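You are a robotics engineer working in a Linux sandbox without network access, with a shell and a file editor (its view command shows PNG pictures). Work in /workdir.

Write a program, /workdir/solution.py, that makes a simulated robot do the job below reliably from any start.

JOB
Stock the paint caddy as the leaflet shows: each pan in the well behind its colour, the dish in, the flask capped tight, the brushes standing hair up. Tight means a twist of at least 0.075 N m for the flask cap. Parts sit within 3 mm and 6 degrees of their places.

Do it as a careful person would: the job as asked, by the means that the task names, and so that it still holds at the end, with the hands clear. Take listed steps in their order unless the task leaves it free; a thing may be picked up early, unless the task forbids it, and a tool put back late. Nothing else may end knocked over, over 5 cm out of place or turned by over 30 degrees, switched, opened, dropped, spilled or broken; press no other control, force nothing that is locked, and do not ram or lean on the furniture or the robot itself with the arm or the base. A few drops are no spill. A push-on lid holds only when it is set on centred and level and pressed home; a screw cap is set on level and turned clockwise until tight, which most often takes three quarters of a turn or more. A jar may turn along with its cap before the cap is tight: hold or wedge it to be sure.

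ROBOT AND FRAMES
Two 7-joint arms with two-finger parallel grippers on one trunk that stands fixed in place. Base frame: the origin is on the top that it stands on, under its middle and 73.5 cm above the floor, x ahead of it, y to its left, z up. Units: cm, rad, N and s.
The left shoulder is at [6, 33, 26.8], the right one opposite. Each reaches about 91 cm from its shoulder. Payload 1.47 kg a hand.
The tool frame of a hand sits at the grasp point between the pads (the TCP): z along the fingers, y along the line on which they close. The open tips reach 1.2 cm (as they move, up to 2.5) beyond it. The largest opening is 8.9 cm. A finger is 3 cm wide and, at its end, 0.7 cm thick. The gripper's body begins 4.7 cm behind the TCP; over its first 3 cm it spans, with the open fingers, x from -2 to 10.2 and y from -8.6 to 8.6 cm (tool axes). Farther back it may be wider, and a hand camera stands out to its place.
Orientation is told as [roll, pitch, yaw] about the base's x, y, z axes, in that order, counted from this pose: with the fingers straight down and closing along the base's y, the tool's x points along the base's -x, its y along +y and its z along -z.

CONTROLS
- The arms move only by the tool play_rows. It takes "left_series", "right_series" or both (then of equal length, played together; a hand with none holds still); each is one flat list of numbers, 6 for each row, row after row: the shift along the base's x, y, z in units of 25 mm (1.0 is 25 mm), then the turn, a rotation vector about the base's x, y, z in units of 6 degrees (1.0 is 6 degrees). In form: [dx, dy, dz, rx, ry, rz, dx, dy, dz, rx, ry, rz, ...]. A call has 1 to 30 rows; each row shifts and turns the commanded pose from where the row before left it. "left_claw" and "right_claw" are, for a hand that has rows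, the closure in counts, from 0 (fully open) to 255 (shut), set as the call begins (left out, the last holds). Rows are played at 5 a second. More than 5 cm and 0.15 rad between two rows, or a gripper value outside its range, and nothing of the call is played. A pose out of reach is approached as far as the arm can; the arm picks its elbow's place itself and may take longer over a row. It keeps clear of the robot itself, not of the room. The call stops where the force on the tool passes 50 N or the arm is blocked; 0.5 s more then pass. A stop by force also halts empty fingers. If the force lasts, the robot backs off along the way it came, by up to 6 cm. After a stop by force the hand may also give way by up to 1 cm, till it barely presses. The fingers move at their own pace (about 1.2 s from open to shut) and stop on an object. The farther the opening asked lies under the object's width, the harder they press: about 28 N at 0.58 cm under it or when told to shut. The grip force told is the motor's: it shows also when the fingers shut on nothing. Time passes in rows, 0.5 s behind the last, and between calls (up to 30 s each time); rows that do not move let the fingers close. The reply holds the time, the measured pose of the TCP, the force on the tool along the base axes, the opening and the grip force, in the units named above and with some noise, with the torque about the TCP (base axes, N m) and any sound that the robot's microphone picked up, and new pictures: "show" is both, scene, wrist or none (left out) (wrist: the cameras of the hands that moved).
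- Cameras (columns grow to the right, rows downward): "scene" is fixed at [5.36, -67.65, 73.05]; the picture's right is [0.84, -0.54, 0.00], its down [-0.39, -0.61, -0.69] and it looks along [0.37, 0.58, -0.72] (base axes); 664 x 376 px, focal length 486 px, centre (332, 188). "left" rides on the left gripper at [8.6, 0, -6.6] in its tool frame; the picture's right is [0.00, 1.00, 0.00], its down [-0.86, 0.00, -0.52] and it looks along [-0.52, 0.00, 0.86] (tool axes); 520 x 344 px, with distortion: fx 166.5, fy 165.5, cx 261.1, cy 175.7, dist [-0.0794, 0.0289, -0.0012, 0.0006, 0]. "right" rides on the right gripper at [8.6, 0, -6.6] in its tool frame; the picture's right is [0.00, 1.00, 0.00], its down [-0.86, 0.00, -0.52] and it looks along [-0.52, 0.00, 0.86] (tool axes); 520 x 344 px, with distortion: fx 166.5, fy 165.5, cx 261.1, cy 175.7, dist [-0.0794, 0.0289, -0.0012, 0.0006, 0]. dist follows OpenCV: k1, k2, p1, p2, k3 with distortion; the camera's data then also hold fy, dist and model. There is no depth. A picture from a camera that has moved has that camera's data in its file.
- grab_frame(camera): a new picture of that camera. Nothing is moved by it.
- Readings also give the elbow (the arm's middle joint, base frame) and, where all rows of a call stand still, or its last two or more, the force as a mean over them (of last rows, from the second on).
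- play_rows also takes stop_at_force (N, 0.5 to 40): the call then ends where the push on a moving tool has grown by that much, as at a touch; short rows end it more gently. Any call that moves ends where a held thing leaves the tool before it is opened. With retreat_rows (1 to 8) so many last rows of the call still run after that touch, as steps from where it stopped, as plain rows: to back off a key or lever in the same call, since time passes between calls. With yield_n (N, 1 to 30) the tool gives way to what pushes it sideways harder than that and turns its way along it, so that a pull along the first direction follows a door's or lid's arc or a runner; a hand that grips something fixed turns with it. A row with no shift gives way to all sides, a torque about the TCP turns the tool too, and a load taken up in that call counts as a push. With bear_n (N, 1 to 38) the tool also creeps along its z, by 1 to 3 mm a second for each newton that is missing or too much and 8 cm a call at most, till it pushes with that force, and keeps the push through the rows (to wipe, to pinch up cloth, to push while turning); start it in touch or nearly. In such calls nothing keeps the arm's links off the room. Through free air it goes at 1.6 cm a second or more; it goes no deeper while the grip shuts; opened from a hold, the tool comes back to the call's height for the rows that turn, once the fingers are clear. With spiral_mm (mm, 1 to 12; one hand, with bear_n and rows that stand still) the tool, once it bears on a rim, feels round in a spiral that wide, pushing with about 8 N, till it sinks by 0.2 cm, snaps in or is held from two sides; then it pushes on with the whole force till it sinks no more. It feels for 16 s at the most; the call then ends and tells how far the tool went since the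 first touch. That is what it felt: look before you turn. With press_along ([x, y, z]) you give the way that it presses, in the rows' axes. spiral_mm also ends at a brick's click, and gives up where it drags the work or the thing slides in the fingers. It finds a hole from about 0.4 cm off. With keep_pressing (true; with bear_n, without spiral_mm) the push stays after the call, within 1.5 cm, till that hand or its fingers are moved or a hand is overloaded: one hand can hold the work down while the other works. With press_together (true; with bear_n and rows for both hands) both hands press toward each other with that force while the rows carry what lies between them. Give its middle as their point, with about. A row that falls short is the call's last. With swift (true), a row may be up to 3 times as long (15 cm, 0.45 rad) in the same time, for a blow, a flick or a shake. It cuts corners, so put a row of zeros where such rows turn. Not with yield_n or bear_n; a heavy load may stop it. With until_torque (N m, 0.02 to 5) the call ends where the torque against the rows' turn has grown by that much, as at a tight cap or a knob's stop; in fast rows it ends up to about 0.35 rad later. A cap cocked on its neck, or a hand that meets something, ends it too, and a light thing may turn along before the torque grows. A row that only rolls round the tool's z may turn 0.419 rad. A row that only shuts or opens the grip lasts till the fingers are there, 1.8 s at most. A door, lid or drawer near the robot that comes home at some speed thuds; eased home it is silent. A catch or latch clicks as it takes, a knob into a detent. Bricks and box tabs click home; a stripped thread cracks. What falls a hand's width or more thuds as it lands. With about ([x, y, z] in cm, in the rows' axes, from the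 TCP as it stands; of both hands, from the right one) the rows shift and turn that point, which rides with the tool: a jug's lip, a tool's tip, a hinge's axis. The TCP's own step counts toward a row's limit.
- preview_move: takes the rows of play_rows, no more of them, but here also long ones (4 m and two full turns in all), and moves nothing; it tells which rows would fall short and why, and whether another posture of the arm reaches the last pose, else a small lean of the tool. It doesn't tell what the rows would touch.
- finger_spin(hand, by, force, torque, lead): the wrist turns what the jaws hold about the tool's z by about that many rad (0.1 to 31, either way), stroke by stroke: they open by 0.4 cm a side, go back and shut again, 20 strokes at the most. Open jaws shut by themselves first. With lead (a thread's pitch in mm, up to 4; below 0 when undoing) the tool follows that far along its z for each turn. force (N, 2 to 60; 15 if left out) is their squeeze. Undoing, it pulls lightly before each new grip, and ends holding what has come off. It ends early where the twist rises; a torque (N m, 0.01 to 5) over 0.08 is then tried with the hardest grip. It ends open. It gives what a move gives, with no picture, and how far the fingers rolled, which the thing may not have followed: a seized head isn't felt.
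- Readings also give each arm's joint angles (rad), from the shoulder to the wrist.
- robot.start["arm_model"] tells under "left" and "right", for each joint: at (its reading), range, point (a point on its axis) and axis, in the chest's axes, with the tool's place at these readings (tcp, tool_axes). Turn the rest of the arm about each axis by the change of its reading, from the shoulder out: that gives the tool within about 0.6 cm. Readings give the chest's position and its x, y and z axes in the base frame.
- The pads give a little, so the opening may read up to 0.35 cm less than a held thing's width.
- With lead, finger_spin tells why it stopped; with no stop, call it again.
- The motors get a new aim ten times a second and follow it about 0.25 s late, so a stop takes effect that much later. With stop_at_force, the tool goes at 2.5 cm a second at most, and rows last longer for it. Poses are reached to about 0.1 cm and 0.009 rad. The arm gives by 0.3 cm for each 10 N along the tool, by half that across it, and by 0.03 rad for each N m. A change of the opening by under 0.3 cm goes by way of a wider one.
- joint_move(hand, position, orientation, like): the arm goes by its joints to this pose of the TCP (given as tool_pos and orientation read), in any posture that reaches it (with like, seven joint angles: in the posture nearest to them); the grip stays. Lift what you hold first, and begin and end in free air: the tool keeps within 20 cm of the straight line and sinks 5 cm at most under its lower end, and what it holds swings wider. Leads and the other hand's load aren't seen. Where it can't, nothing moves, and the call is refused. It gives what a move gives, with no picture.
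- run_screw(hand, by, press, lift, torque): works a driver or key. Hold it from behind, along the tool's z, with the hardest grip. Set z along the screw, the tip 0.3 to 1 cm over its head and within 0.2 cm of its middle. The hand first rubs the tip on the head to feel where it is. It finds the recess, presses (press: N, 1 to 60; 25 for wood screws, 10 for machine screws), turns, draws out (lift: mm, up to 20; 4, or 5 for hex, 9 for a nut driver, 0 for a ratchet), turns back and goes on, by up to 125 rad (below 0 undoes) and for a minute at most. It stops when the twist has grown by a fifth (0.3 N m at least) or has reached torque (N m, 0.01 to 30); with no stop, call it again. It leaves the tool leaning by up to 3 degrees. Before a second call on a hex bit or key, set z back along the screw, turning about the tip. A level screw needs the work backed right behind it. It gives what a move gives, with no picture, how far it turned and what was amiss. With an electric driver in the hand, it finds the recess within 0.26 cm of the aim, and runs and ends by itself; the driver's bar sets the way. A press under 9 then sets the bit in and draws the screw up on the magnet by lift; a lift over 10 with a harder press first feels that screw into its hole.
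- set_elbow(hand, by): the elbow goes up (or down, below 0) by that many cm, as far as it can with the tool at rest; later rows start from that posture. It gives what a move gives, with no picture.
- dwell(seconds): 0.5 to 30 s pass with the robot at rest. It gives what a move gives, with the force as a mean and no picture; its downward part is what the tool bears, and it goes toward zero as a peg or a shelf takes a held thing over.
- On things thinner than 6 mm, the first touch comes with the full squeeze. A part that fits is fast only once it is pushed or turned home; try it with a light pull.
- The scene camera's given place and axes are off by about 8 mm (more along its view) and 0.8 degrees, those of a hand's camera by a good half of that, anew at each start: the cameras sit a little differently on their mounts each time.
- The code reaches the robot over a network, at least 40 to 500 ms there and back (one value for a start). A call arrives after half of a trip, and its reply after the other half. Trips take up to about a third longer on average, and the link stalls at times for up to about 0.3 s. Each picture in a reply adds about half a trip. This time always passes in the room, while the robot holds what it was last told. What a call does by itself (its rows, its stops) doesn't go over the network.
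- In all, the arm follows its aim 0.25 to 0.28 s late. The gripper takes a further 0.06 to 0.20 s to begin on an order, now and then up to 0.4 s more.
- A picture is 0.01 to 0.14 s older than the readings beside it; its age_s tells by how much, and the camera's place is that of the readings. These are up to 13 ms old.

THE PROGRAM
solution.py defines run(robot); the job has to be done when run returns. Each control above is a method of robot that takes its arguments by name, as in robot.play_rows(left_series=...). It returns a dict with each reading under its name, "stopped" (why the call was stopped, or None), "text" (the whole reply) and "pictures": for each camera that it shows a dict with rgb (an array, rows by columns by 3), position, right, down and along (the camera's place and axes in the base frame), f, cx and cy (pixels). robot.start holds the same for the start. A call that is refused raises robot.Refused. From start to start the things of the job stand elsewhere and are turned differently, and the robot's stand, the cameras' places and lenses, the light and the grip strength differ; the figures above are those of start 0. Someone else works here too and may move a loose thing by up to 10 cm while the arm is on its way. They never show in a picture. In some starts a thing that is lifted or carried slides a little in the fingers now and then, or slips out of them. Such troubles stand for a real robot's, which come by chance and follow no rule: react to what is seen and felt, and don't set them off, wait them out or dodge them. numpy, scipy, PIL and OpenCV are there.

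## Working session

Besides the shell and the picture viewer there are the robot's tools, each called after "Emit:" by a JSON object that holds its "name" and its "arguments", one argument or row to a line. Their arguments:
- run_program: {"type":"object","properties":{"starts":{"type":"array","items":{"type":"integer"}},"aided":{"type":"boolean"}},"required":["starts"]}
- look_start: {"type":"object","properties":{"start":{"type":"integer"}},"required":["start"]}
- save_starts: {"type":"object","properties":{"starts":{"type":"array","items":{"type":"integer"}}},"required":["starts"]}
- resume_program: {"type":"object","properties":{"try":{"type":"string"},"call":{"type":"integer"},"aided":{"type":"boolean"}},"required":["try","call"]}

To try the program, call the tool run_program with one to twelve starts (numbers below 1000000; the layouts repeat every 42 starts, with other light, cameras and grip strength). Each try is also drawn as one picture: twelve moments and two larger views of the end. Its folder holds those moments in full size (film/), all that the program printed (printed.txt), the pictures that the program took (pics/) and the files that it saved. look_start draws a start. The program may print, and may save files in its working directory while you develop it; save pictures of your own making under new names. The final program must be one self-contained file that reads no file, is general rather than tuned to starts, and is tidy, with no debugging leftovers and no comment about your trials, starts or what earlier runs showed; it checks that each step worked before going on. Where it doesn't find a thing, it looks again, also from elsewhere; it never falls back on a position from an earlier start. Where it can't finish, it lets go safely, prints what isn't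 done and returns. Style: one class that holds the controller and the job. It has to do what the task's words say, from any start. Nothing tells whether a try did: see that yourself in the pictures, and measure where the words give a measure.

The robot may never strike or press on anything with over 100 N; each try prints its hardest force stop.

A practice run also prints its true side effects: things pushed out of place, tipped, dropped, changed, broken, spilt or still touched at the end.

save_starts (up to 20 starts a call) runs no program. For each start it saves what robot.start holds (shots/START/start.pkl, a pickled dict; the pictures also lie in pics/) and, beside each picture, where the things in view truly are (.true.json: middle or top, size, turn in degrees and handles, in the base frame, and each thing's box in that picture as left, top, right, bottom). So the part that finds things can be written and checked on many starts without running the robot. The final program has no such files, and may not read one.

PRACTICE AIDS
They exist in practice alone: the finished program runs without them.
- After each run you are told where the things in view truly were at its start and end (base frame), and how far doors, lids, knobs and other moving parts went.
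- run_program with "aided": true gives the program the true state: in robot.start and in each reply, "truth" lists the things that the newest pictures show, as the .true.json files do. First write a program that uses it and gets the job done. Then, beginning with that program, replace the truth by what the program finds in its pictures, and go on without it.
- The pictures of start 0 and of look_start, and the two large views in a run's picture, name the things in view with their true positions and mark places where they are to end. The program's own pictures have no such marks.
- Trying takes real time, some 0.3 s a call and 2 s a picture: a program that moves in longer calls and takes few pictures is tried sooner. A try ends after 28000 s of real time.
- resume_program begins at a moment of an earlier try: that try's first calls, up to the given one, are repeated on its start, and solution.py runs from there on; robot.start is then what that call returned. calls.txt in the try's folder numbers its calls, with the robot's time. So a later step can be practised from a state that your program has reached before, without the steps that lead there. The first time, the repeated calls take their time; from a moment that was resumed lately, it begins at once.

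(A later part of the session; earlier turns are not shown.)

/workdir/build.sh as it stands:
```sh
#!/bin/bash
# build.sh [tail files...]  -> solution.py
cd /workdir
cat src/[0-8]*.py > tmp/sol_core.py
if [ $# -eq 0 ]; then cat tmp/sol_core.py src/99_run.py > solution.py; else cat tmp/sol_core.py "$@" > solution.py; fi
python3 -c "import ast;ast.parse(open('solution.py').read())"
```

```bash
cd /workdir && cat src/40_ctrl.py src/60_plan.py
```

```text
# ---------------------------------------------------------------- the controller and the job

class CaddyStocker:
    """The controller of both arms, and the job."""

    def __init__(self, robot):
        self.robot, self.readings = robot, robot.start
        chest = frame(robot.start["chest position"], np.transpose(robot.start["chest axes"]))
        self.arms = {hand: SimpleNamespace(
            chest=chest, base=apply(chest, model["point"][0])[:2], side=np.sign(model["axis"][0][2]),
            points=np.array(model["point"]), axes=unit(np.array(model["axis"])), angles=np.array(model["at"]),
            limits=np.array(model["range"]), tool=frame(model["tcp"], np.transpose(model["tool_axes"])),
            mount=np.zeros(6), aim=self.tool(hand), settled=1, load=None, grasp=None, hold=None)
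            for hand, model in robot.start["arm_model"].items()}
        self.things, self.caddy, self.leaflets = list_things(), None, []
        self.bare_places, self.failed_stances, self.strains, self.cap_is_tight = [], [], {}, False

    # ------------------------------------------------------------ moving

    def tool(self, hand):
        roll, pitch, yaw = self.readings[hand + "_orientation"]
        return frame(self.readings[hand + "_tool_pos"], turn(yaw, pitch, roll) @ FINGERS_DOWN)

    def opening(self, hand):
        return self.readings[hand + "_gripper_width"]

    def holds(self, hand, thing):
        """Whether the jaws stand about as far apart as the thing is wide, one way or another."""
        return max(min(thing.widths) - 0.45, min(thing.widths) / 3) < self.opening(hand) < length(thing.widths) + 0.25

    def stance(self, hand):
        return stance_of(self.arms[hand].aim)

    def polar(self, hand, stance):
        """A stance counted about the arm's base."""
        offset = stance[:2] - self.arms[hand].base
        return np.r_[length(offset), heading(offset), stance[2:4], (stance[4] - heading(offset)) % (2 * np.pi)]

    def from_polar(self, hand, polar):
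        radius, bearing, z, pitch, yaw = polar
        return np.r_[self.arms[hand].base + radius * turn(bearing)[:2, 0], z, pitch, bearing + yaw]

    def take_reply(self, hand, reply, aim=None):
        """Note the readings, the commanded pose and a load that has slipped; tells whether the hand is at its aim.

        The commanded pose starts anew at the tool after a call that was cut short.
        """
        self.readings, arm = reply, self.arms[hand]
        tool, whole = self.tool(hand), aim is not None and not reply["stopped"]
        if whole:
            shift, spin = (tool - aim)[:3, 3], spin_of(tool[:3, :3] @ aim[:3, :3].T)
            whole = length(shift) < 0.5 and length(spin) < 0.03
        arm.settled = min(arm.settled + 1, 5) if whole else 1
        arm.aim = nudged(aim, (0, 0, 0), shift / arm.settled, spin / arm.settled) if whole else tool
        if arm.load and not self.holds(hand, arm.load):
            arm.load.last_place, arm.load = (arm.load.last_place + tool[:3, 3]) / 2, None
            return False
        if arm.load:
            arm.load.last_place = apply(tool @ arm.hold, arm.load.middle)
        return whole

    def play(self, hand, stances, **options):
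        """One call with a row for each stance; tells whether the hand got to the last one."""
        poses = [self.arms[hand].aim] + [tool_frame(stance) for stance in stances]
        rows = [np.r_[(after - before)[:3, 3] / 2.5, np.degrees(spin_of(after[:3, :3] @ before[:3, :3].T)) / 6]
                for before, after in zip(poses, poses[1:])]
        reply = self.robot.play_rows(**{hand + "_series": np.ravel(rows).tolist()}, **options)
        return self.take_reply(hand, reply, None if "bear_n" in options else poses[-1])

    def move(self, hand, stances, step=3.0, **options):
        """Move straight through the stances; tells whether the hand got to the last one."""
        way = subdivide([self.stance(hand), *stances], step, 0.13)
        return all(self.play(hand, way[first:first + 24], **options) for first in range(0, len(way), 24))

    def grip(self, hand, opening):
        claw = int(np.clip(round((FULL_OPENING - opening) / OPENING_PER_COUNT), 0, 255))
        self.readings = self.robot.play_rows(**{hand + "_series": [0.0] * 12, hand + "_claw": claw})

    def fixtures(self):
        """Shapes and poses of the robot's columns, the leaflets and the caddy, which may be all but touched."""
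        return ([(COLUMN, frame((*arm.base, 0))) for arm in self.arms.values()] + [(POLE, frame())]
                + [(LEAFLET, pose) for pose in self.leaflets]
                + ([] if self.caddy is None else [(CADDY, self.caddy @ frame(-0.2 * UP))]))

    def missing(self):
        """The things that are neither at a known place nor in a hand."""
        return [thing for thing in self.things
                if thing.pose is None and all(thing is not arm.load for arm in self.arms.values())]

    def obstacles(self, without=None):
        """Shapes and poses of all that is in the way; a brush that was lost from sight may stand in its hole."""
        known = [(thing.shape, thing.pose) for thing in self.things if thing.pose is not None and thing is not without]
        return self.fixtures() + known + [(thing.shape, self.seat(thing)) for thing in self.missing()
                                          if thing.kind == "brush" and thing.last_place is not None]

    def gap(self, shape, pose, without=None):
        """How much room a shape has at a pose."""
        corners = apply(pose, shape.corners)
        gap, low, high = corners[:, 2].min() + 0.2, corners.min(0) - 3, corners.max(0) + 3
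        for other, other_pose in self.obstacles(without):
            bounds = apply(other_pose, other.corners)
            if gap > 0 and (bounds.min(0) < high).all() and (low < bounds.max(0)).all():
                gap = min(gap, gap_between(shape, pose, other, other_pose))
        return gap

    def is_clear(self, hand, poses, room, opening=None):
        """Whether the hand and its load have that much room at all the poses."""
        arm = self.arms[hand]
        parts = [(hand_shape(round(opening or self.opening(hand), 1)), np.eye(4))]
        parts += [(arm.load.shape, arm.hold)] if arm.load else []
        return all(self.gap(shape, pose @ hold) > room for pose in poses for shape, hold in parts)

    def way_up(self, hand, stance, height):
        """The way from a stance up to a height and out to where the elbow can stand upright, and that posture."""
        polar = np.maximum(self.polar(hand, stance), (BESIDE_COLUMN, -np.inf, height, -np.inf, -np.inf))
        top = self.from_polar(hand, polar)
        for radius in np.arange(max(polar[0], 24), max(polar[0], 40) + 1, 2):
            gate = self.from_polar(hand, np.r_[radius, polar[1:]])
            angles, play = upright_posture(self.arms[hand], gate)
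            if play > 0.15:
                return [top, gate], angles
        return [top], None

    def swing(self, hand, stance):
        """Go to a stance by the joints, with the elbow upright; tells whether the robot found a way."""
        try:
            reply = self.robot.joint_move(hand=hand, position=stance[:3].tolist(),
                                          orientation=[0.0, float(stance[3]), float(wrap(stance[4]))],
                                          like=upright_posture(self.arms[hand], stance)[0].tolist())
        except self.robot.Refused:
            return False
        self.arms[hand].settled = 5
        self.take_reply(hand, reply, tool_frame(stance))
        return True

    def travel(self, hand, target, opening=None):
        """Go up as far as need be, across and gently down to the target; tells whether the hand got there."""
        arm, load = self.arms[hand], self.arms[hand].load
        for height in TRANSIT_HEIGHTS[hand] + np.arange(0, 19, 3):
            leaving, _ = self.way_up(hand, self.stance(hand), height)
            arriving, angles = self.way_up(hand, target, height)
            if angles is None:
                return False
            legs = [stance for leg in (leaving, arriving) for stance in subdivide(leg, 2.0, 1.0)]
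            self.move(hand, leaving if self.is_clear(hand, map(tool_frame, legs), 0.2) else leaving[:1])
            if arm.load is not load:
                return False
            if opening is not None and abs(opening - self.opening(hand)) > 0.15:
                self.grip(hand, opening)
            now = np.array(self.readings[hand + "_joint angles"])
            arc = [arm_chain(arm, now + share * (angles - now))[0] for share in np.linspace(0.1, 0.9, 13)]
            if self.is_clear(hand, map(tool_frame, legs), 0.2) and self.is_clear(hand, arc, 1.5):
                break
        if not self.swing(hand, arriving[-1]):
            _, bearing, _, _, yaw = (self.polar(hand, self.stance(hand)) + self.polar(hand, target)) / 2
            self.move(hand, self.way_up(hand, self.stance(hand), 24)[0])
            if not (self.swing(hand, self.from_polar(hand, (36, bearing, 26, 0, yaw))) and arm.load is load
                    and self.swing(hand, self.way_up(hand, target, 24)[0][-1])):
                return False
        if arm.load is not load or self.readings["stopped"]:
            return False
        way = [self.stance(hand), np.r_[arriving[0][:2], self.stance(hand)[2], target[3:]], target]
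        return all(length((end - start)[:3]) < 0.2 or self.move(hand, [end], stop_at_force=10)
                   for start, end in zip(way, way[1:]))

    def park(self, hand):
        target = self.from_polar(hand, PARKS[hand])
        if length((self.stance(hand) - target)[:3]) > 2:
            self.travel(hand, target, FULL_OPENING)

    def make_way(self, hand):
        """Park the hand that is not this one."""
        self.park(HANDS[1 - HANDS.index(hand)])

    # ------------------------------------------------------------ planning

    def elbow_room(self, hand, stance):
        """How far a stance keeps out of the zone around the other arm's base."""
        return min(length(stance[:2] - arm.base) for other, arm in self.arms.items() if other != hand) - 22

    def joint_play(self, hand, stance):
        """The least play that a joint has at a stance and at the top of the way down to it."""
        way, angles = self.way_up(hand, backed(stance, STAND_OFF), TRANSIT_HEIGHTS[hand])
        return -1 if angles is None else min(upright_posture(self.arms[hand], end)[1] for end in (stance, way[0]))

    def strain(self, hand, stance, openings, without=None):
        """A cost for standing there, at these openings, with cramped fingers and joints; infinite if it will not do.

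        A hand that has its load already makes do with less room than was planned for.
        """
        pose = tool_frame(stance)
        least_gap, least_play = (0.1, -0.05) if self.arms[hand].load else (0.25, -0.02)
        key = (hand, openings, without is None, *np.round(pose[:3], 2).ravel())
        if key not in self.strains:
            self.strains[key], room = np.inf, self.elbow_room(hand, stance)
            failed = any(other == hand and length((stance - bad)[:3]) < 1.5 and length(wrap((stance - bad)[3:])) < 0.1
                         for other, bad in self.failed_stances)
            gap = -1 if failed or room < 0 else 3
            for opening in openings:
                gap = min(gap, self.gap(hand_shape(opening), pose, without)) if gap > least_gap else gap
            play = self.joint_play(hand, stance) if gap > least_gap else -1
            if play > least_play:
                self.strains[key] = (1.5 * max(0.7 - gap, 0) + 15 * max(0.12 - play, 0) + 0.5 * max(4 - room, 0)
                                     + 0.03 * (self.polar(hand, stance)[4] - np.pi) ** 2)
        return self.strains[key]

    def free_place(self, hand, thing):
        """The place on the table, among those where things stood, with the most room for a hand."""
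        area = cv2.convexHull(np.float32(self.bare_places or [self.caddy[:2, 3]]))
        places = [np.array([x, y]) for x in np.arange(16, 46, 1.5) for y in np.arange(-70, 20, 1.5)
                  if cv2.pointPolygonTest(area, (x, y), True) > -1.5]
        edges = np.vstack([apply(pose, shape.points)[:, :2] for shape, pose in self.obstacles(thing)])

        def merit(place):
            radii = {name: length(place - arm.base) for name, arm in self.arms.items()}
            room = -99 if self.on_caddy(np.r_[place, 0]) else min(length(edges - place).min(), 9)
            return room - 0.5 * max(28 - min(radii.values()), 0) - 0.05 * max(radii[hand], 35)

        return max(places, key=merit)

    def goals(self, thing, grasp, place):
        """Poses that a held thing can be given, with costs: in its seat, or else at a place on the table.

        There it may stand upright, lie on its side, which is half the way up from its head,
        or lie as it did, if it was too hemmed in to be turned.
        """
        if place is None:
            seat = self.seat(thing) @ frame(UP * THREAD_LENGTH * (thing.kind == "cap"))
            return [(0, seat @ frame(axes=turn(yaw))) for yaw in np.arange(thing.turns) * 2 * np.pi / thing.turns]
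        lay, attitudes = grasp.squared[:3, :3], [] if thing.kind == "brush" else [(0, np.eye(3))]
        if thing.kind == "brush" or lay[2, 2] < -0.5:
            attitudes += [(3, spun(side * np.pi / 2 * tool_frame(grasp.stance)[:3, 1] @ lay)) for side in (1, -1)]
        if thing.kind != "brush" and lay[2, 2] < 0.5 and length(grasp.squared[:2, 3] - place) > 3:
            attitudes += [(15, lay)]
        return [(cost, grounded(thing.shape, frame((*place, 0), turn(yaw) @ axes) @ frame(-thing.middle)))
                for cost, axes in attitudes for yaw in np.arange(12) * np.pi / 6]

    def best_setting(self, hand, thing, grasp, hold, place, limit=np.inf):
        """The cost, the goal and the stance with which a held thing is best set down; None if none is under limit."""
        best, (shut, opened) = None, np.round((grasp.width, grasp.width + RELEASE_ROOM), 1)
        least_pitch = 0.6 if place is None and thing.kind == "brush" else -0.7
        for cost, goal in self.goals(thing, grasp, place):
            stance = stance_of(goal @ inverse(hold))
            cost += pitch_cost(stance[3])
            if cost >= limit or not least_pitch < stance[3] < 1.45:
                continue
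            fall = max(0.15 - apply(tool_frame(stance), hand_shape(opened).corners)[:, 2].min(), 0)
            if fall < 0.8 and (place is None or self.gap(thing.shape, frame(UP) @ goal, thing) > 1):
                stance, goal = raised(stance, fall), frame(fall * UP) @ goal
                cost += 3 * fall + self.strain(hand, stance, (shut, opened), thing)
                if cost < limit:
                    best, limit = (cost, goal, stance), cost
        return best

    def plan(self, thing):
        """The best hand and grasp to bring a thing to its seat or else to a free place, and that place; or None."""
        self.strains = {}
        handy = "left" if thing.kind == "brush" else "right"
        ways = [(grasp.cost + 3 * (hand != handy), hand, grasp) for grasp in list_grasps(thing) for hand in HANDS]
        ways.sort(key=lambda way: way[0])
        best, free = (np.inf, None), self.free_place(handy, thing)
        staged = thing.pose[2, 2] > 0.9 and length(thing.pose[:2, 3] - free) < 2
        for place, detour in ((None, 0), (free, 6))[:1 if staged else 2]:
            for cost, hand, grasp in ways:
                if cost + detour > best[0] - (3 if thing.kind == "brush" and not detour else 1):
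                    break
                if not grasp.exact and place is None:
                    continue
                cost += detour + self.strain(hand, grasp.stance, (grasp.opening,))
                if cost < best[0] - 0.5:
                    hold = inverse(tool_frame(grasp.stance)) @ grasp.squared
                    setting = self.best_setting(hand, thing, grasp, hold, place, best[0] - cost)
                    if setting:
                        best = (cost + setting[0], (hand, grasp, place))
        return best[1]
```

```bash
cd /workdir && cat src/70_handle.py src/99_run.py src/35_grasp.py src/00_head.py
```

```text
    # ------------------------------------------------------------ handling

    def back_off(self, hand):
        self.move(hand, [backed(self.stance(hand), STAND_OFF)])

    def is_square(self, hand, grasp):
        """Whether the jaws lie flat on the sides that they were meant to close on."""
        return -0.45 < self.opening(hand) - grasp.width < 0.25

    def pick(self, hand, thing, grasp):
        """Look at the thing from close by, then take hold of it; tells whether it is held."""
        arm, planned = self.arms[hand], thing.pose
        self.make_way(hand)
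        if not self.travel(hand, backed(grasp.stance, STAND_OFF), grasp.opening):
            self.failed_stances.append((hand, grasp.stance))
            return False
        self.note(thing, self.find_again([self.look(hand)], thing))
        if thing.pose is None:
            return False
        stance = stance_of(thing.pose @ inverse(planned) @ tool_frame(grasp.stance))
        self.move(hand, [backed(stance, STAND_OFF - 1), stance], stop_at_force=6)
        there = length(self.tool(hand)[:3, 3] - stance[:3]) < (0.3 if self.readings["stopped"] else 0.6)
        if there:
            self.grip(hand, 0)
        if not there or not self.holds(hand, thing):
            self.failed_stances.append((hand, grasp.stance))
            self.grip(hand, grasp.opening)
            self.back_off(hand)
            return False
        if thing.kind == "cap" and thing.last_place[2] > thing.seat[2, 3]:
            self.take_reply(hand, self.robot.finger_spin(hand=hand, by=-30.0, lead=-THREAD_PITCH_MM))
            stance, self.cap_is_tight = self.stance(hand), False
        short = apply(inverse(self.tool(hand)), stance[:3]) * (1, 0, 1)
        gripped = grasp.squared if self.is_square(hand, grasp) else planned
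        hold = frame(short) @ inverse(tool_frame(grasp.stance)) @ gripped
        arm.hold = fit_hold(self.look(hand), thing, hold, grasp.anchor, sideways=True)
        arm.load, arm.grasp, thing.pose = thing, grasp, None
        return True

    def lower(self, hand, stance, sink, attempt):
        """Lower the load to a stance through a rim that is sink above it; tells whether it bears there.

        Where it stops short it is pressed. From the second attempt on it is also felt for in a spiral,
        except for a brush, which would pivot in the jaws.
        """
        arm = self.arms[hand]
        feel, highest = attempt > 0 and arm.load.kind != "brush", stance[2] + (sink * (0.3 + 0.04 * attempt) or 0.4)
        self.move(hand, [raised(stance, sink + 0.5)], stop_at_force=10)
        if not arm.load or self.move(hand, [raised(stance, -0.8)], step=0.25, stop_at_force=3):
            return False
        for options in ({}, {"spiral_mm": 4})[:1 + feel]:
            if sink and arm.load and self.tool(hand)[2, 3] > min(highest, stance[2] + 0.3):
                self.play(hand, [self.stance(hand)] * round(2 + 4 * sink), bear_n=8, press_along=[0, 0, -1], **options)
        return bool(arm.load) and self.tool(hand)[2, 3] < highest

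    def put(self, hand, place):
        """Bring the load into its seat, or to a place on the table, and keep hold of it; tells whether it is there.

        After two misses the aim goes to and fro along the jaws, the way in which the load is hardest to see.
        """
        arm, thing = self.arms[hand], self.arms[hand].load
        sink, found_at = thing.sink if place is None else 0.0, -2
        for attempt, probe in enumerate((0, 0, 0.25, -0.25, 0.5, -0.5, 0)):
            self.strains = {}
            setting = arm.load and self.best_setting(hand, thing, arm.grasp, arm.hold, place)
            if not setting:
                return False
            _, goal, stance = setting
            goal, hover = inverse(self.caddy) @ goal, raised(stance, sink + 1.5)
            change = hover - self.stance(hand)
            near = length(change[:2]) < 1.5 and length(wrap(change[3:])) < 0.2
            if not (self.move(hand, [hover]) if near else self.travel(hand, hover)):
                self.failed_stances += [(hand, stance)] if arm.load else []
                continue
            view = self.look(hand)
            arm.hold = fit_hold(view, thing, arm.hold, arm.grasp.anchor, sideways=False)
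            tracked = place is not None or self.track_caddy([view], placed_hulls(thing.shape, view.tool @ arm.hold))
            if not tracked and attempt != found_at + 1:
                found_at = attempt if self.find_caddy(hand) else found_at
                continue
            aim = frame(probe * turn(stance[4])[:, 0]) @ self.caddy @ goal @ inverse(arm.hold)
            if self.lower(hand, stance_of(aim), sink, attempt):
                return True
            self.move(hand, [raised(self.stance(hand), hover[2] - self.stance(hand)[2])])
        return False

    def let_go(self, hand):
        """Ease the jaws, so that a brush settles between them, then open them."""
        arm = self.arms[hand]
        thing, arm.load, width = arm.load, None, max(arm.grasp.width, self.opening(hand))
        if thing.kind == "brush":
            self.grip(hand, self.opening(hand) + 0.32)
        self.grip(hand, width + RELEASE_ROOM)

    def set_aside(self, hand):
        """Put the load on a free place, or else lower it where it is, and let go."""
        arm, thing = self.arms[hand], self.arms[hand].load
        staged = self.put(hand, self.free_place(hand, thing))
        if arm.load and not staged:
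            self.move(hand, [raised(self.stance(hand), -self.stance(hand)[2])], stop_at_force=3)
        if arm.load:
            self.note(thing, grounded(thing.shape, self.tool(hand) @ arm.hold) if staged else None)
            self.let_go(hand)
            self.back_off(hand)

    def tighten(self, hand, cap):
        """Screw the cap down until a fresh grip finds it tight at once; tells whether it does."""
        anchor = apply(self.seat(cap), cap.middle)
        grip = grasp_stance(anchor + (THREAD_LENGTH - 0.4) * UP, 0, self.stance(hand)[4], cap.widths[0], 0)
        self.move(hand, [grip], stop_at_force=5)
        for _ in range(4):
            reply = self.robot.finger_spin(hand=hand, by=24.0, torque=CAP_TORQUE, lead=THREAD_PITCH_MM)
            self.take_reply(hand, reply)
            if "torque" in (reply["stopped"] or "") and abs(reply["fingers rolled"]) < 0.3:
                return True
        return False

    def deliver(self, hand, direct):
        """Put the load in its seat and check it there; set it aside if it is to be or has to be grasped anew."""
        arm, thing = self.arms[hand], self.arms[hand].load
        direct = direct and self.is_square(hand, arm.grasp)
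        if direct and self.put(hand, None):
            self.let_go(hand)
            if thing.kind == "cap":
                self.cap_is_tight = self.tighten(hand, thing)
            self.note(thing, self.seat(thing))
            self.back_off(hand)
            views = [self.look(hand)]
            tracked = self.track_caddy(views)
            if not (tracked and thing.done and self.find_in_seat(views, thing, thing.pose) is thing.pose):
                self.review(thing.last_place)
        elif arm.load:
            self.set_aside(hand)
            if direct:
                self.review(self.seat(thing)[:3, 3])

    def stock(self, thing):
        """Bring one thing to its seat, trying again after what goes wrong on the way."""
        self.failed_stances = []
        while not thing.done:
            self.search(thing)
            way = self.plan(thing) if thing.pose is not None and not thing.done and self.persist(thing) else None
            if way is None:
                return
            hand, grasp, place = way
            if self.pick(hand, thing, grasp):
                self.deliver(hand, direct=place is None)
            elif thing.pose is not None:
                self.review(thing.last_place)

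    def stock_step(self, things):
        """Stock the things of one step; the pans, which can upset one another, are inspected before going on."""
        for thing in things:
            self.stock(thing)
        if things[0].kind == "pan":
            self.review(self.caddy[:3, 3])
        for thing in things:
            self.stock(thing)

    def stock_all(self):
        """Go through the leaflet's steps and inspect the caddy; what is amiss then gets a second round."""
        flask = next(thing for thing in self.things if thing.kind == "flask")
        for _ in range(2):
            for thing in self.missing():
                self.search(thing)
            for kind, step in itertools.groupby(self.things, lambda thing: thing.kind):
                if kind != "cap" or flask.done:
                    self.stock_step(list(step))
            self.review(self.caddy[:3, 3])
            if all(thing.done for thing in self.things):
                return

    def work(self):
        try:
            if self.survey():
                self.stock_all()
        except self.robot.Refused as refusal:
            print(f"The robot refused a move: {refusal}")
        for hand in HANDS:
            if self.arms[hand].load:
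                self.set_aside(hand)
            self.park(hand)
        for thing in self.things:
            if not thing.done:
                wanted = "screwed on tight" if thing.kind == "cap" else "in its place"
                print(f"Not done: the {thing.name} is not {wanted}.")


def run(robot):
    CaddyStocker(robot).work()


# ---------------------------------------------------------------- grasps

PITCHES = (0, 0.3, -0.3, 0.5, -0.5, 0.62, 0.75, 0.9, 1.07)
RELEASE_ROOM, STAND_OFF = 0.8, 3.5


def pitch_cost(pitch):
    return abs(pitch) + 1.5 * pitch ** 2


def closing_lines(thing):
    """The lines along which the jaws can close on a thing as it lies: direction, width, twist and cost.

    A twist is a turn of the jaws against the line, which they take out as they close on an upright thing.
    """
    axes = thing.pose[:3, :3]
    if len(thing.widths) == 2:
        oblong = thing.widths[0] > thing.widths[1]
        twists = (0, 0.3, -0.3, 0.6, -0.6, 0.9, -0.9) if axes[2, 2] > 0.7 else (0,)
        lines = [(side * axes[:, 1], thing.widths[0], twist, 8 * abs(twist))
                 for side in (1, -1) for twist in twists[:3]]
        lines += [(side * axes[:, 0], thing.widths[1], twist, oblong + 3 * abs(twist))
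                  for side in (1, -1) for twist in twists[:7 if oblong else 3]]
    elif abs(axes[2, 2]) > 0.99:
        lines = [(axes @ turn(yaw)[:, 1], thing.widths[0], 0, 0) for yaw in np.arange(12) * np.pi / 6]
    else:
        lines = [(side * unit(np.cross(UP, axes[:, 2])), thing.widths[0], 0, 0) for side in (1, -1)]
    return [(line, width, twist, cost + 4 * abs(line[2])) for line, width, twist, cost in lines if abs(line[2]) < 0.5]


def list_grasps(thing):
    """Ways to take hold of a thing as it lies. Upright, deep, centred and widely opened ones cost least.

    A grasp is exact unless it twists across the thing's longest side, where friction may keep it askew.
    """
    grasps, offsets = [], (0, 0.5, -0.5, 1, -1, 1.3, -1.3)[:7 if thing.kind == "pan" else 3]
    top = apply(thing.pose, thing.shape.corners)[:, 2].max()
    for (line, width, twist, cost), (rank, anchor) in itertools.product(closing_lines(thing), enumerate(thing.anchors)):
        yaw = heading(line) - np.pi / 2 + twist
        squaring = np.cross(line, turn(yaw)[:, 1])
        squared = nudged(thing.pose, anchor, spin=unit(squaring) * np.arcsin(length(squaring)))
        point = apply(thing.pose, anchor)
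        depths = [depth for depth in (0.95, 0.62, 0.25, 0, -0.3) if depth < point[2]]
        for pitch, depth, offset in itertools.product(PITCHES, depths, offsets):
            lead = np.clip(2.2 * pitch, -1.05, 1.05) + offset
            stance = grasp_stance(point - depth * UP, pitch, yaw, width, lead)
            bite = tip_reach(width) - apply(inverse(tool_frame(stance)), (*point[:2], top))[2]
            total = cost + 0.4 * rank + pitch_cost(pitch) + 1.5 * abs(offset) - 1.5 * depth + 10 * max(0.5 - bite, 0)
            grasps += [SimpleNamespace(cost=total + extra, stance=stance, squared=squared, anchor=anchor, width=width,
                                       opening=round(width + room + 2.8 * length(squaring), 1),
                                       exact=twist == 0 or width < max(thing.widths))
                       for room, extra in ((1.4, 0), (0.7, 0.4))]
    return grasps
"""Stock the paint caddy in the leaflet's order: pans, dish, flask, cap, brushes.

Everything is found with the hand cameras, which are first calibrated on the caddy's colour marks.
Lengths are in cm, angles in rad, forces in N. A pose is a 4 x 4 matrix in the base frame. A stance
(x, y, z, pitch, yaw) is a pose of the tool in which the jaws close level.
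"""
import functools
import itertools
from types import SimpleNamespace

import cv2
import numpy as np
from scipy.optimize import least_squares, linear_sum_assignment
from scipy.spatial.transform import Rotation
```

```bash
cd /workdir/tmp && (OMP_NUM_THREADS=1 timeout 540 python3 s8.py 023_142 021_137 026_19 021_143 > s8a.txt 2>&1 & OMP_NUM_THREADS=1 timeout 540 python3 s8.py 026_23 026_7 023_150 020_101 > s8b.txt 2>&1; wait); cat s8a.txt s8b.txt
```

```text
023_142 54 54
021_137 54 54
026_19 22 22
021_143 54 54
   23 141 4 beige pan exp seat got none None
026_23 36 37
026_7 22 22
023_150 54 54
Traceback (most recent call last):
  File "/workdir/tmp/s8.py", line 4, in <module>
    r,s=a.split('_'); c,L,E,m,G,e=setup(r,s); cnt=0; out=[]
                                  ~~~~~^^^^^
  File "/workdir/tmp/r1.py", line 7, in setup
    c=CaddyStocker(R); e=[e for e in E if e[1]=='things'][0]; c.leaflets=e[3]; c.caddy=[e for e in E if e[1]=='calib'][1][3]
                         ~~~~~~~~~~~~~~~~~~~~~~~~~~~~~~~~^^^
IndexError: list index out of range
```

```bash
cd /workdir && ./build.sh && cp solution.py tmp/solution_run028.py && rm -rf tmp/src_v8 && cp -r src tmp/src_v8 && awk 'length>120' solution.py | wc -l && grep -n "^class \|print(\|open(" solution.py && python3 -m pyflakes solution.py 2>&1 | head; wc -l solution.py
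```

```text
0
926:class CaddyStocker:
1557:            print(f"The robot refused a move: {refusal}")
1565:                print(f"Not done: the {thing.name} is not {wanted}.")
python3.13: No module named pyflakes
1569 solution.py
```

Emit:
{"name": "run_program", "arguments": {
  "starts": [195,196,197,198,199,200,201,202,203,204]
}}

```text
start 195: the program ran to its end; ended at 893 s after 483 calls; force stops 0; side effects: none; picture: runs/028_start195/film.png
truly, at the start (base frame, cm): paint caddy middle [28.0, -24.0, 1.4], turned -81.0 degrees; yellow paint pan middle [35.8, -47.7, 0.7], turned -67.0 degrees; orange paint pan middle [13.5, -52.4, 0.7], turned -56.0 degrees; red paint pan middle [42.5, -42.1, 0.7], turned -114.0 degrees; pink paint pan middle [26.6, -47.8, 0.7], turned -83.0 degrees; purple paint pan middle [42.9, -52.3, 0.7], turned -66.0 degrees; blue paint pan middle [10.6, -41.9, 0.7], turned -154.0 degrees; teal paint pan middle [19.1, -43.0, 0.7], turned -77.0 degrees; green paint pan middle [42.5, -48.2, 0.7], turned -94.0 degrees; beige paint pan middle [26.8, -42.7, 0.7], turned -77.0 degrees; brown paint pan middle [26.3, -53.3, 0.7], turned -112.0 degrees; grey paint pan middle [19.9, -51.8, 0.7], turned -119.0 degrees; black paint pan middle [34.4, -43.2, 0.7], turned -94.0 degrees; mixing dish middle [42.4, -30.6, 0.9], turned -94.0 degrees; square water flask middle [42.0, -21.5, 3.1], turned -103.0 degrees; thin red brush middle [41.5, -2.1, 1.7], turned -92.0 degrees
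truly, at the end (base frame, cm): paint caddy middle [28.0, -24.0, 1.4], turned -81.0 degrees; yellow paint pan middle [27.9, -12.7, 2.9], turned 99.0 degrees; orange paint pan middle [28.3, -15.5, 2.9], turned -81.0 degrees; red paint pan middle [28.8, -18.2, 2.9], turned 99.0 degrees; pink paint pan middle [29.1, -21.0, 2.9], turned 99.0 degrees; purple paint pan middle [29.7, -23.8, 2.9], turned 99.0 degrees; blue paint pan middle [30.1, -26.6, 2.9], turned 99.0 degrees; teal paint pan middle [22.4, -13.6, 2.9], turned 99.0 degrees; green paint pan middle [22.8, -16.4, 2.9], turned 99.0 degrees; beige paint pan middle [23.2, -19.1, 2.9], turned 99.0 degrees; brown paint pan middle [23.7, -21.9, 2.9], turned 99.0 degrees; grey paint pan middle [24.1, -24.6, 2.9], turned 98.0 degrees; black paint pan middle [24.6, -27.4, 2.9], turned 99.0 degrees; mixing dish middle [26.1, -33.6, 3.1], turned -144.0 degrees; square water flask middle [33.5, -32.4, 4.3], turned 11.0 degrees; thin red brush middle [32.1, -12.7, 8.6], turned -157.0 degrees

start 196: the program ran to its end; ended at 918 s after 469 calls; force stops 0; side effects: none; picture: runs/028_start196/film.png
truly, at the start (base frame, cm): paint caddy middle [29.3, -3.7, 1.4], turned -87.0 degrees; yellow paint pan middle [35.7, -26.3, 0.7], turned -78.0 degrees; orange paint pan middle [15.2, -31.9, 0.7], turned -75.0 degrees; red paint pan middle [41.7, -19.1, 0.7], turned -8.0 degrees; pink paint pan middle [14.1, -15.7, 0.7], turned -127.0 degrees; purple paint pan middle [39.8, -34.7, 0.7], turned -85.0 degrees; blue paint pan middle [29.8, -27.9, 0.7], turned -113.0 degrees; teal paint pan middle [22.8, -34.3, 0.7], turned -60.0 degrees; green paint pan middle [48.1, -25.0, 0.7], turned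 -85.0 degrees; beige paint pan middle [16.6, -9.8, 0.7], turned -96.0 degrees; brown paint pan middle [41.3, -30.1, 0.7], turned -116.0 degrees; grey paint pan middle [20.0, -25.0, 0.7], turned -82.0 degrees; black paint pan middle [27.4, -23.3, 0.7], turned -112.0 degrees; mixing dish middle [42.7, -12.5, 0.9], turned -102.0 degrees; square water flask middle [42.5, -4.4, 3.1], turned -100.0 degrees; thin red brush middle [33.8, 18.1, 1.7], turned -107.0 degrees
truly, at the end (base frame, cm): paint caddy middle [29.3, -3.8, 1.4], turned -87.0 degrees; yellow paint pan middle [30.2, 7.4, 2.9], turned 93.0 degrees; orange paint pan middle [30.4, 4.7, 2.9], turned 93.0 degrees; red paint pan middle [30.5, 1.8, 2.9], turned 93.0 degrees; pink paint pan middle [30.7, -1.0, 2.9], turned 93.0 degrees; purple paint pan middle [30.9, -3.8, 2.9], turned 93.0 degrees; blue paint pan middle [31.0, -6.6, 2.9], turned 93.0 degrees; teal paint pan middle [24.7, 7.1, 2.9], turned 92.0 degrees; green paint pan middle [24.8, 4.3, 2.9], turned 93.0 degrees; beige paint pan middle [24.9, 1.6, 2.9], turned -87.0 degrees; brown paint pan middle [25.1, -1.3, 2.9], turned 93.0 degrees; grey paint pan middle [25.3, -4.1, 2.9], turned -87.0 degrees; black paint pan middle [25.5, -6.9, 2.9], turned -87.0 degrees; mixing dish middle [26.2, -13.2, 3.1], turned -36.0 degrees; square water flask middle [33.9, -12.7, 4.3], turned 95.0 degrees; thin red brush middle [34.5, 6.7, 8.6], turned -162.0 degrees

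start 197: the program ran to its end; ended at 912 s after 471 calls; force stops 0; side effects: none; picture: runs/028_start197/film.png
truly, at the start (base frame, cm): paint caddy middle [23.4, -5.7, 1.4], turned -88.0 degrees; yellow paint pan middle [34.5, -27.6, 0.7], turned 78.0 degrees; orange paint pan middle [10.3, -23.1, 0.7], turned -116.0 degrees; red paint pan middle [39.8, -20.5, 0.7], turned -4.0 degrees; pink paint pan middle [27.8, -28.1, 0.7], turned -101.0 degrees; purple paint pan middle [41.2, -32.4, 0.7], turned -70.0 degrees; blue paint pan middle [9.2, -11.8, 0.7], turned -119.0 degrees; teal paint pan middle [17.3, -32.4, 0.7], turned -113.0 degrees; green paint pan middle [43.5, -27.5, 0.7], turned -91.0 degrees; beige paint pan middle [28.4, -22.5, 0.7], turned -78.0 degrees; brown paint pan middle [34.6, -33.9, 0.7], turned -72.0 degrees; grey paint pan middle [9.8, -17.7, 0.7], turned -70.0 degrees; black paint pan middle [35.1, -22.7, 0.7], turned -89.0 degrees; mixing dish middle [38.8, -11.2, 0.9], turned -93.0 degrees; square water flask middle [35.5, -3.6, 3.1], turned -85.0 degrees; thin red brush middle [21.9, 19.0, 1.7], turned -59.0 degrees
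truly, at the end (base frame, cm): paint caddy middle [23.3, -5.6, 1.4], turned -89.0 degrees; yellow paint pan middle [24.7, 5.6, 2.9], turned -89.0 degrees; orange paint pan middle [24.8, 2.8, 2.9], turned -88.0 degrees; red paint pan middle [24.8, 0.0, 2.9], turned -89.0 degrees; pink paint pan middle [24.8, -2.8, 2.9], turned -89.0 degrees; purple paint pan middle [25.0, -5.6, 2.9], turned 92.0 degrees; blue paint pan middle [25.0, -8.3, 2.9], turned -89.0 degrees; teal paint pan middle [19.1, 5.5, 2.9], turned 91.0 degrees; green paint pan middle [19.1, 2.6, 2.9], turned 91.0 degrees; beige paint pan middle [19.2, -0.1, 2.9], turned 91.0 degrees; brown paint pan middle [19.3, -3.0, 2.9], turned 91.0 degrees; grey paint pan middle [19.3, -5.7, 2.9], turned 91.0 degrees; black paint pan middle [19.4, -8.5, 2.9], turned 91.0 degrees; mixing dish middle [20.1, -14.8, 3.1], turned -65.0 degrees; square water flask middle [27.6, -14.6, 4.3], turned -178.0 degrees; thin red brush middle [28.8, 5.0, 8.6], turned -165.0 degrees

start 198: the program ran to its end; ended at 956 s after 475 calls; force stops 0; side effects: none; picture: runs/028_start198/film.png
truly, at the start (base frame, cm): paint caddy middle [31.0, -3.3, 1.4], turned -90.0 degrees; yellow paint pan middle [36.0, -28.1, 0.7], turned -92.0 degrees; orange paint pan middle [17.1, -19.5, 0.7], turned -120.0 degrees; red paint pan middle [46.0, -22.5, 0.7], turned -67.0 degrees; pink paint pan middle [22.2, -31.8, 0.7], turned -98.0 degrees; purple paint pan middle [39.4, -34.0, 0.7], turned -75.0 degrees; blue paint pan middle [17.3, -14.1, 0.7], turned 51.0 degrees; teal paint pan middle [28.5, -33.3, 0.7], turned 105.0 degrees; green paint pan middle [45.7, -28.8, 0.7], turned -106.0 degrees;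 beige paint pan middle [24.5, -22.0, 0.7], turned -61.0 degrees; brown paint pan middle [28.0, -27.2, 0.7], turned -90.0 degrees; grey paint pan middle [16.4, -26.4, 0.7], turned -117.0 degrees; black paint pan middle [36.4, -22.9, 0.7], turned 83.0 degrees; mixing dish middle [43.8, -14.1, 0.9], turned 75.0 degrees; square water flask middle [42.4, -2.2, 3.1], turned -96.0 degrees; thin red brush middle [21.9, 18.3, 1.7], turned -85.0 degrees
truly, at the end (base frame, cm): paint caddy middle [30.9, -3.3, 1.4], turned -89.0 degrees; yellow paint pan middle [32.4, 7.9, 2.9], turned 90.0 degrees; orange paint pan middle [32.5, 5.1, 2.9], turned 91.0 degrees; red paint pan middle [32.5, 2.4, 2.9], turned 91.0 degrees; pink paint pan middle [32.5, -0.5, 2.9], turned -89.0 degrees; purple paint pan middle [32.5, -3.3, 2.9], turned 91.0 degrees; blue paint pan middle [32.6, -6.1, 2.9], turned 90.0 degrees; teal paint pan middle [26.8, 7.9, 2.9], turned -90.0 degrees; green paint pan middle [26.8, 5.1, 2.9], turned 90.0 degrees; grey paint pan middle [27.0, -3.4, 2.9], turned -89.0 degrees; black paint pan middle [26.9, -6.1, 2.9], turned -90.0 degrees; mixing dish middle [27.5, -12.4, 3.1], turned -45.0 degrees; square water flask middle [35.2, -12.4, 4.3], turned 2.0 degrees; thin red brush middle [36.9, 7.3, 8.6], turned -73.0 degrees; medium blue brush middle [36.6, 1.3, 8.6], turned -165.0 degrees; thick black brush middle [36.6, -4.7, 8.6], turned -104.0 degrees

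start 199: the program ran to its end; ended at 826 s after 449 calls; force stops 0; side effects: none; picture: runs/028_start199/film.png
truly, at the start (base frame, cm): paint caddy middle [27.5, -4.0, 1.4], turned -90.0 degrees; yellow paint pan middle [34.6, -27.1, 0.7], turned -128.0 degrees; orange paint pan middle [22.3, -34.1, 0.7], turned -61.0 degrees; red paint pan middle [39.3, -20.9, 0.7], turned -96.0 degrees; pink paint pan middle [28.1, -27.9, 0.7], turned -97.0 degrees; purple paint pan middle [48.7, -29.9, 0.7], turned -83.0 degrees; blue paint pan middle [14.2, -15.7, 0.7], turned -8.0 degrees; teal paint pan middle [20.5, -23.1, 0.7], turned -102.0 degrees; green paint pan middle [44.9, -23.5, 0.7], turned -69.0 degrees; beige paint pan middle [26.5, -23.5, 0.7], turned -80.0 degrees; brown paint pan middle [34.3, -33.5, 0.7], turned -67.0 degrees; grey paint pan middle [15.5, -21.9, 0.7], turned -91.0 degrees; black paint pan middle [32.8, -20.7, 0.7], turned 113.0 degrees; mixing dish middle [40.3, -11.2, 0.9], turned -83.0 degrees; square water flask middle [42.1, -1.0, 3.1], turned -73.0 degrees; thin red brush middle [34.0, 18.0, 1.7], turned -83.0 degrees
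truly, at the end (base frame, cm): paint caddy middle [27.7, -4.6, 1.4], turned -90.0 degrees; yellow paint pan middle [29.2, 6.7, 2.9], turned 90.0 degrees; orange paint pan middle [29.2, 3.9, 2.9], turned 90.0 degrees; red paint pan middle [29.2, 1.0, 2.9], turned 90.0 degrees; pink paint pan middle [29.3, -1.8, 2.9], turned -90.0 degrees; purple paint pan middle [29.3, -4.5, 2.9], turned 90.0 degrees; blue paint pan middle [29.2, -7.3, 2.9], turned 90.0 degrees; teal paint pan middle [23.6, 6.6, 2.9], turned -90.0 degrees; green paint pan middle [23.6, 3.9, 2.9], turned 90.0 degrees; beige paint pan middle [23.6, 1.1, 2.9], turned 90.0 degrees; brown paint pan middle [23.7, -1.7, 2.9], turned 90.0 degrees; grey paint pan middle [23.7, -4.6, 2.9], turned -90.0 degrees; black paint pan middle [23.7, -7.4, 2.9], turned 90.0 degrees; mixing dish middle [24.2, -13.7, 3.1], turned -173.0 degrees; square water flask middle [31.8, -13.6, 4.3], turned -179.0 degrees; thin red brush middle [33.3, 6.3, 8.6], turned -165.0 degrees

start 200: the program ran to its end; ended at 1585 s after 837 calls; force stops 0; side effects: none; picture: runs/028_start200/film.png
truly, at the start (base frame, cm): paint caddy middle [24.3, -13.1, 1.4], turned -103.0 degrees; yellow paint pan middle [35.1, -37.7, 0.7], turned -95.0 degrees; red paint pan middle [41.7, -31.7, 0.7], turned -92.0 degrees; pink paint pan middle [27.7, -36.2, 0.7], turned -72.0 degrees; purple paint pan middle [45.2, -38.7, 0.7], turned -97.0 degrees; blue paint pan middle [15.7, -33.4, 0.7], turned -112.0 degrees; teal paint pan middle [27.9, -41.6, 0.7], turned -109.0 degrees; green paint pan middle [40.0, -41.5, 0.7], turned 173.0 degrees; beige paint pan middle [24.0, -31.2, 0.7], turned -83.0 degrees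; brown paint pan middle [35.1, -43.2, 0.7], turned -90.0 degrees; grey paint pan middle [16.4, -39.5, 0.7], turned -115.0 degrees; black paint pan middle [34.4, -32.8, 0.7], turned -97.0 degrees; mixing dish middle [39.9, -21.7, 0.9], turned -73.0 degrees; square water flask middle [41.6, -14.3, 3.1], turned -90.0 degrees; thin red brush middle [25.5, 9.4, 1.7], turned -86.0 degrees; medium blue brush middle [25.8, 5.8, 1.8], turned -86.0 degrees
truly, at the end (base frame, cm): paint caddy middle [25.0, -12.8, 1.4], turned -104.0 degrees; yellow paint pan middle [29.2, -2.3, 2.9], turned 76.0 degrees; orange paint pan middle [28.5, -5.0, 2.9], turned 76.0 degrees; red paint pan middle [27.8, -7.8, 2.9], turned 76.0 degrees; pink paint pan middle [27.2, -10.4, 2.9], turned 76.0 degrees; purple paint pan middle [26.5, -13.1, 2.9], turned 76.0 degrees; blue paint pan middle [25.9, -15.9, 2.9], turned -104.0 degrees; teal paint pan middle [23.8, -0.9, 2.9], turned 76.0 degrees; green paint pan middle [23.1, -3.7, 2.9], turned -104.0 degrees; beige paint pan middle [22.4, -6.4, 2.9], turned 76.0 degrees; brown paint pan middle [21.7, -9.1, 2.9], turned 76.0 degrees; grey paint pan middle [21.1, -11.8, 2.9], turned 76.0 degrees; black paint pan middle [20.4, -14.6, 2.9], turned -104.0 degrees; mixing dish middle [19.5, -20.8, 3.1], turned 21.0 degrees; square water flask middle [26.8, -22.6, 4.3], turned 76.0 degrees; thin red brush middle [33.0, -4.0, 8.6], turned -149.0 degrees

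start 201: the program ran to its end; ended at 894 s after 465 calls; force stops 0; side effects: none; picture: runs/028_start201/film.png
truly, at the start (base frame, cm): paint caddy middle [29.4, -5.4, 1.4], turned -88.0 degrees; yellow paint pan middle [35.8, -26.4, 0.7], turned -92.0 degrees; orange paint pan middle [8.7, -21.3, 0.7], turned -100.0 degrees; red paint pan middle [41.3, -17.8, 0.7], turned -104.0 degrees; pink paint pan middle [27.9, -27.6, 0.7], turned -174.0 degrees; purple paint pan middle [41.6, -34.2, 0.7], turned -87.0 degrees; blue paint pan middle [22.9, -21.9, 0.7], turned -98.0 degrees; teal paint pan middle [16.8, -21.4, 0.7], turned -109.0 degrees; green paint pan middle [44.1, -25.8, 0.7], turned 57.0 degrees; beige paint pan middle [29.1, -22.6, 0.7], turned -94.0 degrees; brown paint pan middle [35.3, -31.1, 0.7], turned -95.0 degrees; grey paint pan middle [15.4, -14.7, 0.7], turned -127.0 degrees; black paint pan middle [34.6, -21.9, 0.7], turned -92.0 degrees; mixing dish middle [42.4, -10.9, 0.9], turned -98.0 degrees; square water flask middle [42.0, -3.4, 3.1], turned 172.0 degrees; thin red brush middle [29.5, 15.9, 1.7], turned -102.0 degrees
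truly, at the end (base frame, cm): paint caddy middle [29.4, -5.4, 1.4], turned -88.0 degrees; yellow paint pan middle [30.5, 5.9, 2.9], turned 92.0 degrees; orange paint pan middle [30.6, 3.0, 2.9], turned -87.0 degrees; red paint pan middle [30.7, 0.3, 2.9], turned -88.0 degrees; pink paint pan middle [30.8, -2.5, 2.9], turned -88.0 degrees; purple paint pan middle [30.9, -5.3, 2.9], turned 92.0 degrees; blue paint pan middle [31.0, -8.2, 2.9], turned -88.0 degrees; teal paint pan middle [25.0, 5.6, 2.9], turned -88.0 degrees; green paint pan middle [25.1, 2.8, 2.9], turned -88.0 degrees; beige paint pan middle [25.2, 0.1, 2.9], turned 92.0 degrees; brown paint pan middle [25.3, -2.8, 2.9], turned 92.0 degrees; grey paint pan middle [25.4, -5.5, 2.9], turned 92.0 degrees; black paint pan middle [25.5, -8.4, 2.9], turned -88.0 degrees; mixing dish middle [26.2, -14.6, 3.1], turned 143.0 degrees; square water flask middle [33.9, -14.4, 4.3], turned 2.0 degrees; thin red brush middle [34.7, 5.3, 8.6], turned -163.0 degrees

start 202: the program ran to its end; ended at 964 s after 493 calls; force stops 0; side effects: none; picture: runs/028_start202/film.png
truly, at the start (base frame, cm): paint caddy middle [27.0, -4.2, 1.4], turned -86.0 degrees; yellow paint pan middle [35.6, -27.5, 0.7], turned -93.0 degrees; red paint pan middle [41.2, -22.3, 0.7], turned -99.0 degrees; pink paint pan middle [28.4, -28.1, 0.7], turned -85.0 degrees; purple paint pan middle [44.6, -33.3, 0.7], turned 8.0 degrees; blue paint pan middle [15.1, -11.8, 0.7], turned -63.0 degrees; teal paint pan middle [24.4, -33.1, 0.7], turned -50.0 degrees; green paint pan middle [39.5, -31.8, 0.7], turned -107.0 degrees; beige paint pan middle [21.0, -21.9, 0.7], turned -85.0 degrees; brown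 paint pan middle [34.2, -32.4, 0.7], turned -84.0 degrees; grey paint pan middle [16.5, -30.0, 0.7], turned -73.0 degrees; black paint pan middle [34.2, -21.7, 0.7], turned -126.0 degrees; mixing dish middle [41.2, -14.4, 0.9], turned -166.0 degrees; square water flask middle [41.7, -3.9, 3.1], turned -78.0 degrees; thin red brush middle [32.0, 17.3, 1.7], turned -90.0 degrees; medium blue brush middle [32.0, 13.7, 1.8], turned -90.0 degrees
truly, at the end (base frame, cm): paint caddy middle [27.1, -4.2, 1.4], turned -86.0 degrees; yellow paint pan middle [27.8, 7.1, 2.9], turned 94.0 degrees; orange paint pan middle [28.1, 4.3, 2.9], turned -86.0 degrees; red paint pan middle [28.2, 1.6, 2.9], turned 94.0 degrees; pink paint pan middle [28.5, -1.3, 2.9], turned -86.0 degrees; purple paint pan middle [28.7, -4.0, 2.9], turned -86.0 degrees; blue paint pan middle [28.8, -6.8, 2.9], turned -86.0 degrees; teal paint pan middle [22.3, 6.7, 2.9], turned 95.0 degrees; green paint pan middle [22.5, 3.9, 2.9], turned 94.0 degrees; beige paint pan middle [22.7, 1.2, 2.9], turned -86.0 degrees; brown paint pan middle [22.9, -1.6, 2.9], turned 94.0 degrees; grey paint pan middle [23.1, -4.5, 2.9], turned 94.0 degrees; black paint pan middle [23.2, -7.2, 2.9], turned 94.0 degrees; mixing dish middle [24.2, -13.4, 3.1], turned -77.0 degrees; square water flask middle [31.8, -12.9, 4.3], turned 95.0 degrees; thin red brush middle [32.0, 6.7, 8.6], turned -162.0 degrees

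start 203: the program ran to its end; ended at 950 s after 495 calls; force stops 0; side effects: none; picture: runs/028_start203/film.png
truly, at the start (base frame, cm): paint caddy middle [24.4, -23.3, 1.4], turned -90.0 degrees; yellow paint pan middle [34.8, -46.2, 0.7], turned -87.0 degrees; orange paint pan middle [17.0, -40.5, 0.7], turned 3.0 degrees; red paint pan middle [45.8, -41.2, 0.7], turned -56.0 degrees; pink paint pan middle [27.5, -48.6, 0.7], turned -97.0 degrees; purple paint pan middle [48.1, -52.0, 0.7], turned -95.0 degrees; blue paint pan middle [23.3, -42.3, 0.7], turned 23.0 degrees; teal paint pan middle [23.4, -53.7, 0.7], turned -86.0 degrees; green paint pan middle [41.8, -47.1, 0.7], turned -115.0 degrees; beige paint pan middle [29.2, -42.9, 0.7], turned -99.0 degrees; brown paint pan middle [37.4, -53.3, 0.7], turned 166.0 degrees; grey paint pan middle [9.7, -46.2, 0.7], turned -113.0 degrees; black paint pan middle [34.5, -40.4, 0.7], turned -88.0 degrees; mixing dish middle [41.9, -34.9, 0.9], turned -95.0 degrees; square water flask middle [41.1, -23.3, 3.1], turned 8.0 degrees; thin red brush middle [21.5, -1.1, 1.7], turned -89.0 degrees
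truly, at the end (base frame, cm): paint caddy middle [24.3, -23.3, 1.4], turned -90.0 degrees; yellow paint pan middle [26.0, -12.0, 2.9], turned 90.0 degrees; orange paint pan middle [26.0, -14.9, 2.9], turned 90.0 degrees; red paint pan middle [25.9, -17.7, 2.9], turned 90.0 degrees; pink paint pan middle [25.9, -20.5, 2.9], turned -90.0 degrees; purple paint pan middle [26.0, -23.3, 2.9], turned 90.0 degrees; blue paint pan middle [25.9, -26.1, 2.9], turned 90.0 degrees; teal paint pan middle [20.4, -12.0, 2.9], turned 89.0 degrees; green paint pan middle [20.3, -14.8, 2.9], turned -90.0 degrees; beige paint pan middle [20.4, -17.7, 2.9], turned 90.0 degrees; brown paint pan middle [20.3, -20.5, 2.9], turned -90.0 degrees; grey paint pan middle [20.3, -23.3, 2.9], turned 90.0 degrees; black paint pan middle [20.3, -26.0, 2.9], turned -90.0 degrees; mixing dish middle [20.7, -32.3, 3.1], turned -92.0 degrees; square water flask middle [28.4, -32.4, 4.3], turned -90.0 degrees; thin red brush middle [30.2, -13.1, 8.6], turned -166.0 degrees

start 204: the program ran to its end; ended at 833 s after 457 calls; force stops 0; side effects: none; picture: runs/028_start204/film.png
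truly, at the start (base frame, cm): paint caddy middle [25.2, -2.5, 1.4], turned -94.0 degrees; yellow paint pan middle [33.0, -28.4, 0.7], turned -97.0 degrees; orange paint pan middle [14.5, -27.5, 0.7], turned -47.0 degrees; red paint pan middle [41.3, -23.3, 0.7], turned -107.0 degrees; pink paint pan middle [27.4, -27.1, 0.7], turned -93.0 degrees; purple paint pan middle [47.5, -26.8, 0.7], turned -134.0 degrees; blue paint pan middle [21.6, -20.2, 0.7], turned -119.0 degrees; teal paint pan middle [23.5, -34.6, 0.7], turned -88.0 degrees; green paint pan middle [39.9, -31.0, 0.7], turned -60.0 degrees; beige paint pan middle [28.4, -20.9, 0.7], turned 6.0 degrees; brown paint pan middle [30.8, -33.9, 0.7], turned -82.0 degrees; grey paint pan middle [13.5, -17.5, 0.7], turned -81.0 degrees; black paint pan middle [32.9, -21.6, 0.7], turned -98.0 degrees; mixing dish middle [40.6, -12.8, 0.9], turned -96.0 degrees; square water flask middle [40.4, -5.3, 3.1], turned -77.0 degrees; thin red brush middle [34.3, 19.4, 1.7], turned -90.0 degrees
truly, at the end (base frame, cm): paint caddy middle [25.3, -2.5, 1.4], turned -94.0 degrees; yellow paint pan middle [27.7, 8.6, 2.9], turned 86.0 degrees; orange paint pan middle [27.5, 5.8, 2.9], turned 86.0 degrees; red paint pan middle [27.3, 3.1, 2.9], turned 86.0 degrees; pink paint pan middle [27.1, 0.2, 2.9], turned -94.0 degrees; purple paint pan middle [26.9, -2.6, 2.9], turned -94.0 degrees; blue paint pan middle [26.7, -5.3, 2.9], turned -94.0 degrees; teal paint pan middle [22.0, 9.0, 2.9], turned 86.0 degrees; green paint pan middle [21.9, 6.2, 2.9], turned 86.0 degrees; beige paint pan middle [21.7, 3.4, 2.9], turned -94.0 degrees; brown paint pan middle [21.5, 0.6, 2.9], turned 86.0 degrees; grey paint pan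 middle [21.3, -2.2, 2.9], turned -94.0 degrees; black paint pan middle [21.1, -4.9, 2.9], turned -94.0 degrees; mixing dish middle [21.2, -11.3, 3.1], turned 171.0 degrees; square water flask middle [28.7, -11.8, 4.3], turned 178.0 degrees; thin red brush middle [31.5, 7.3, 8.6], turned -170.0 degrees
```

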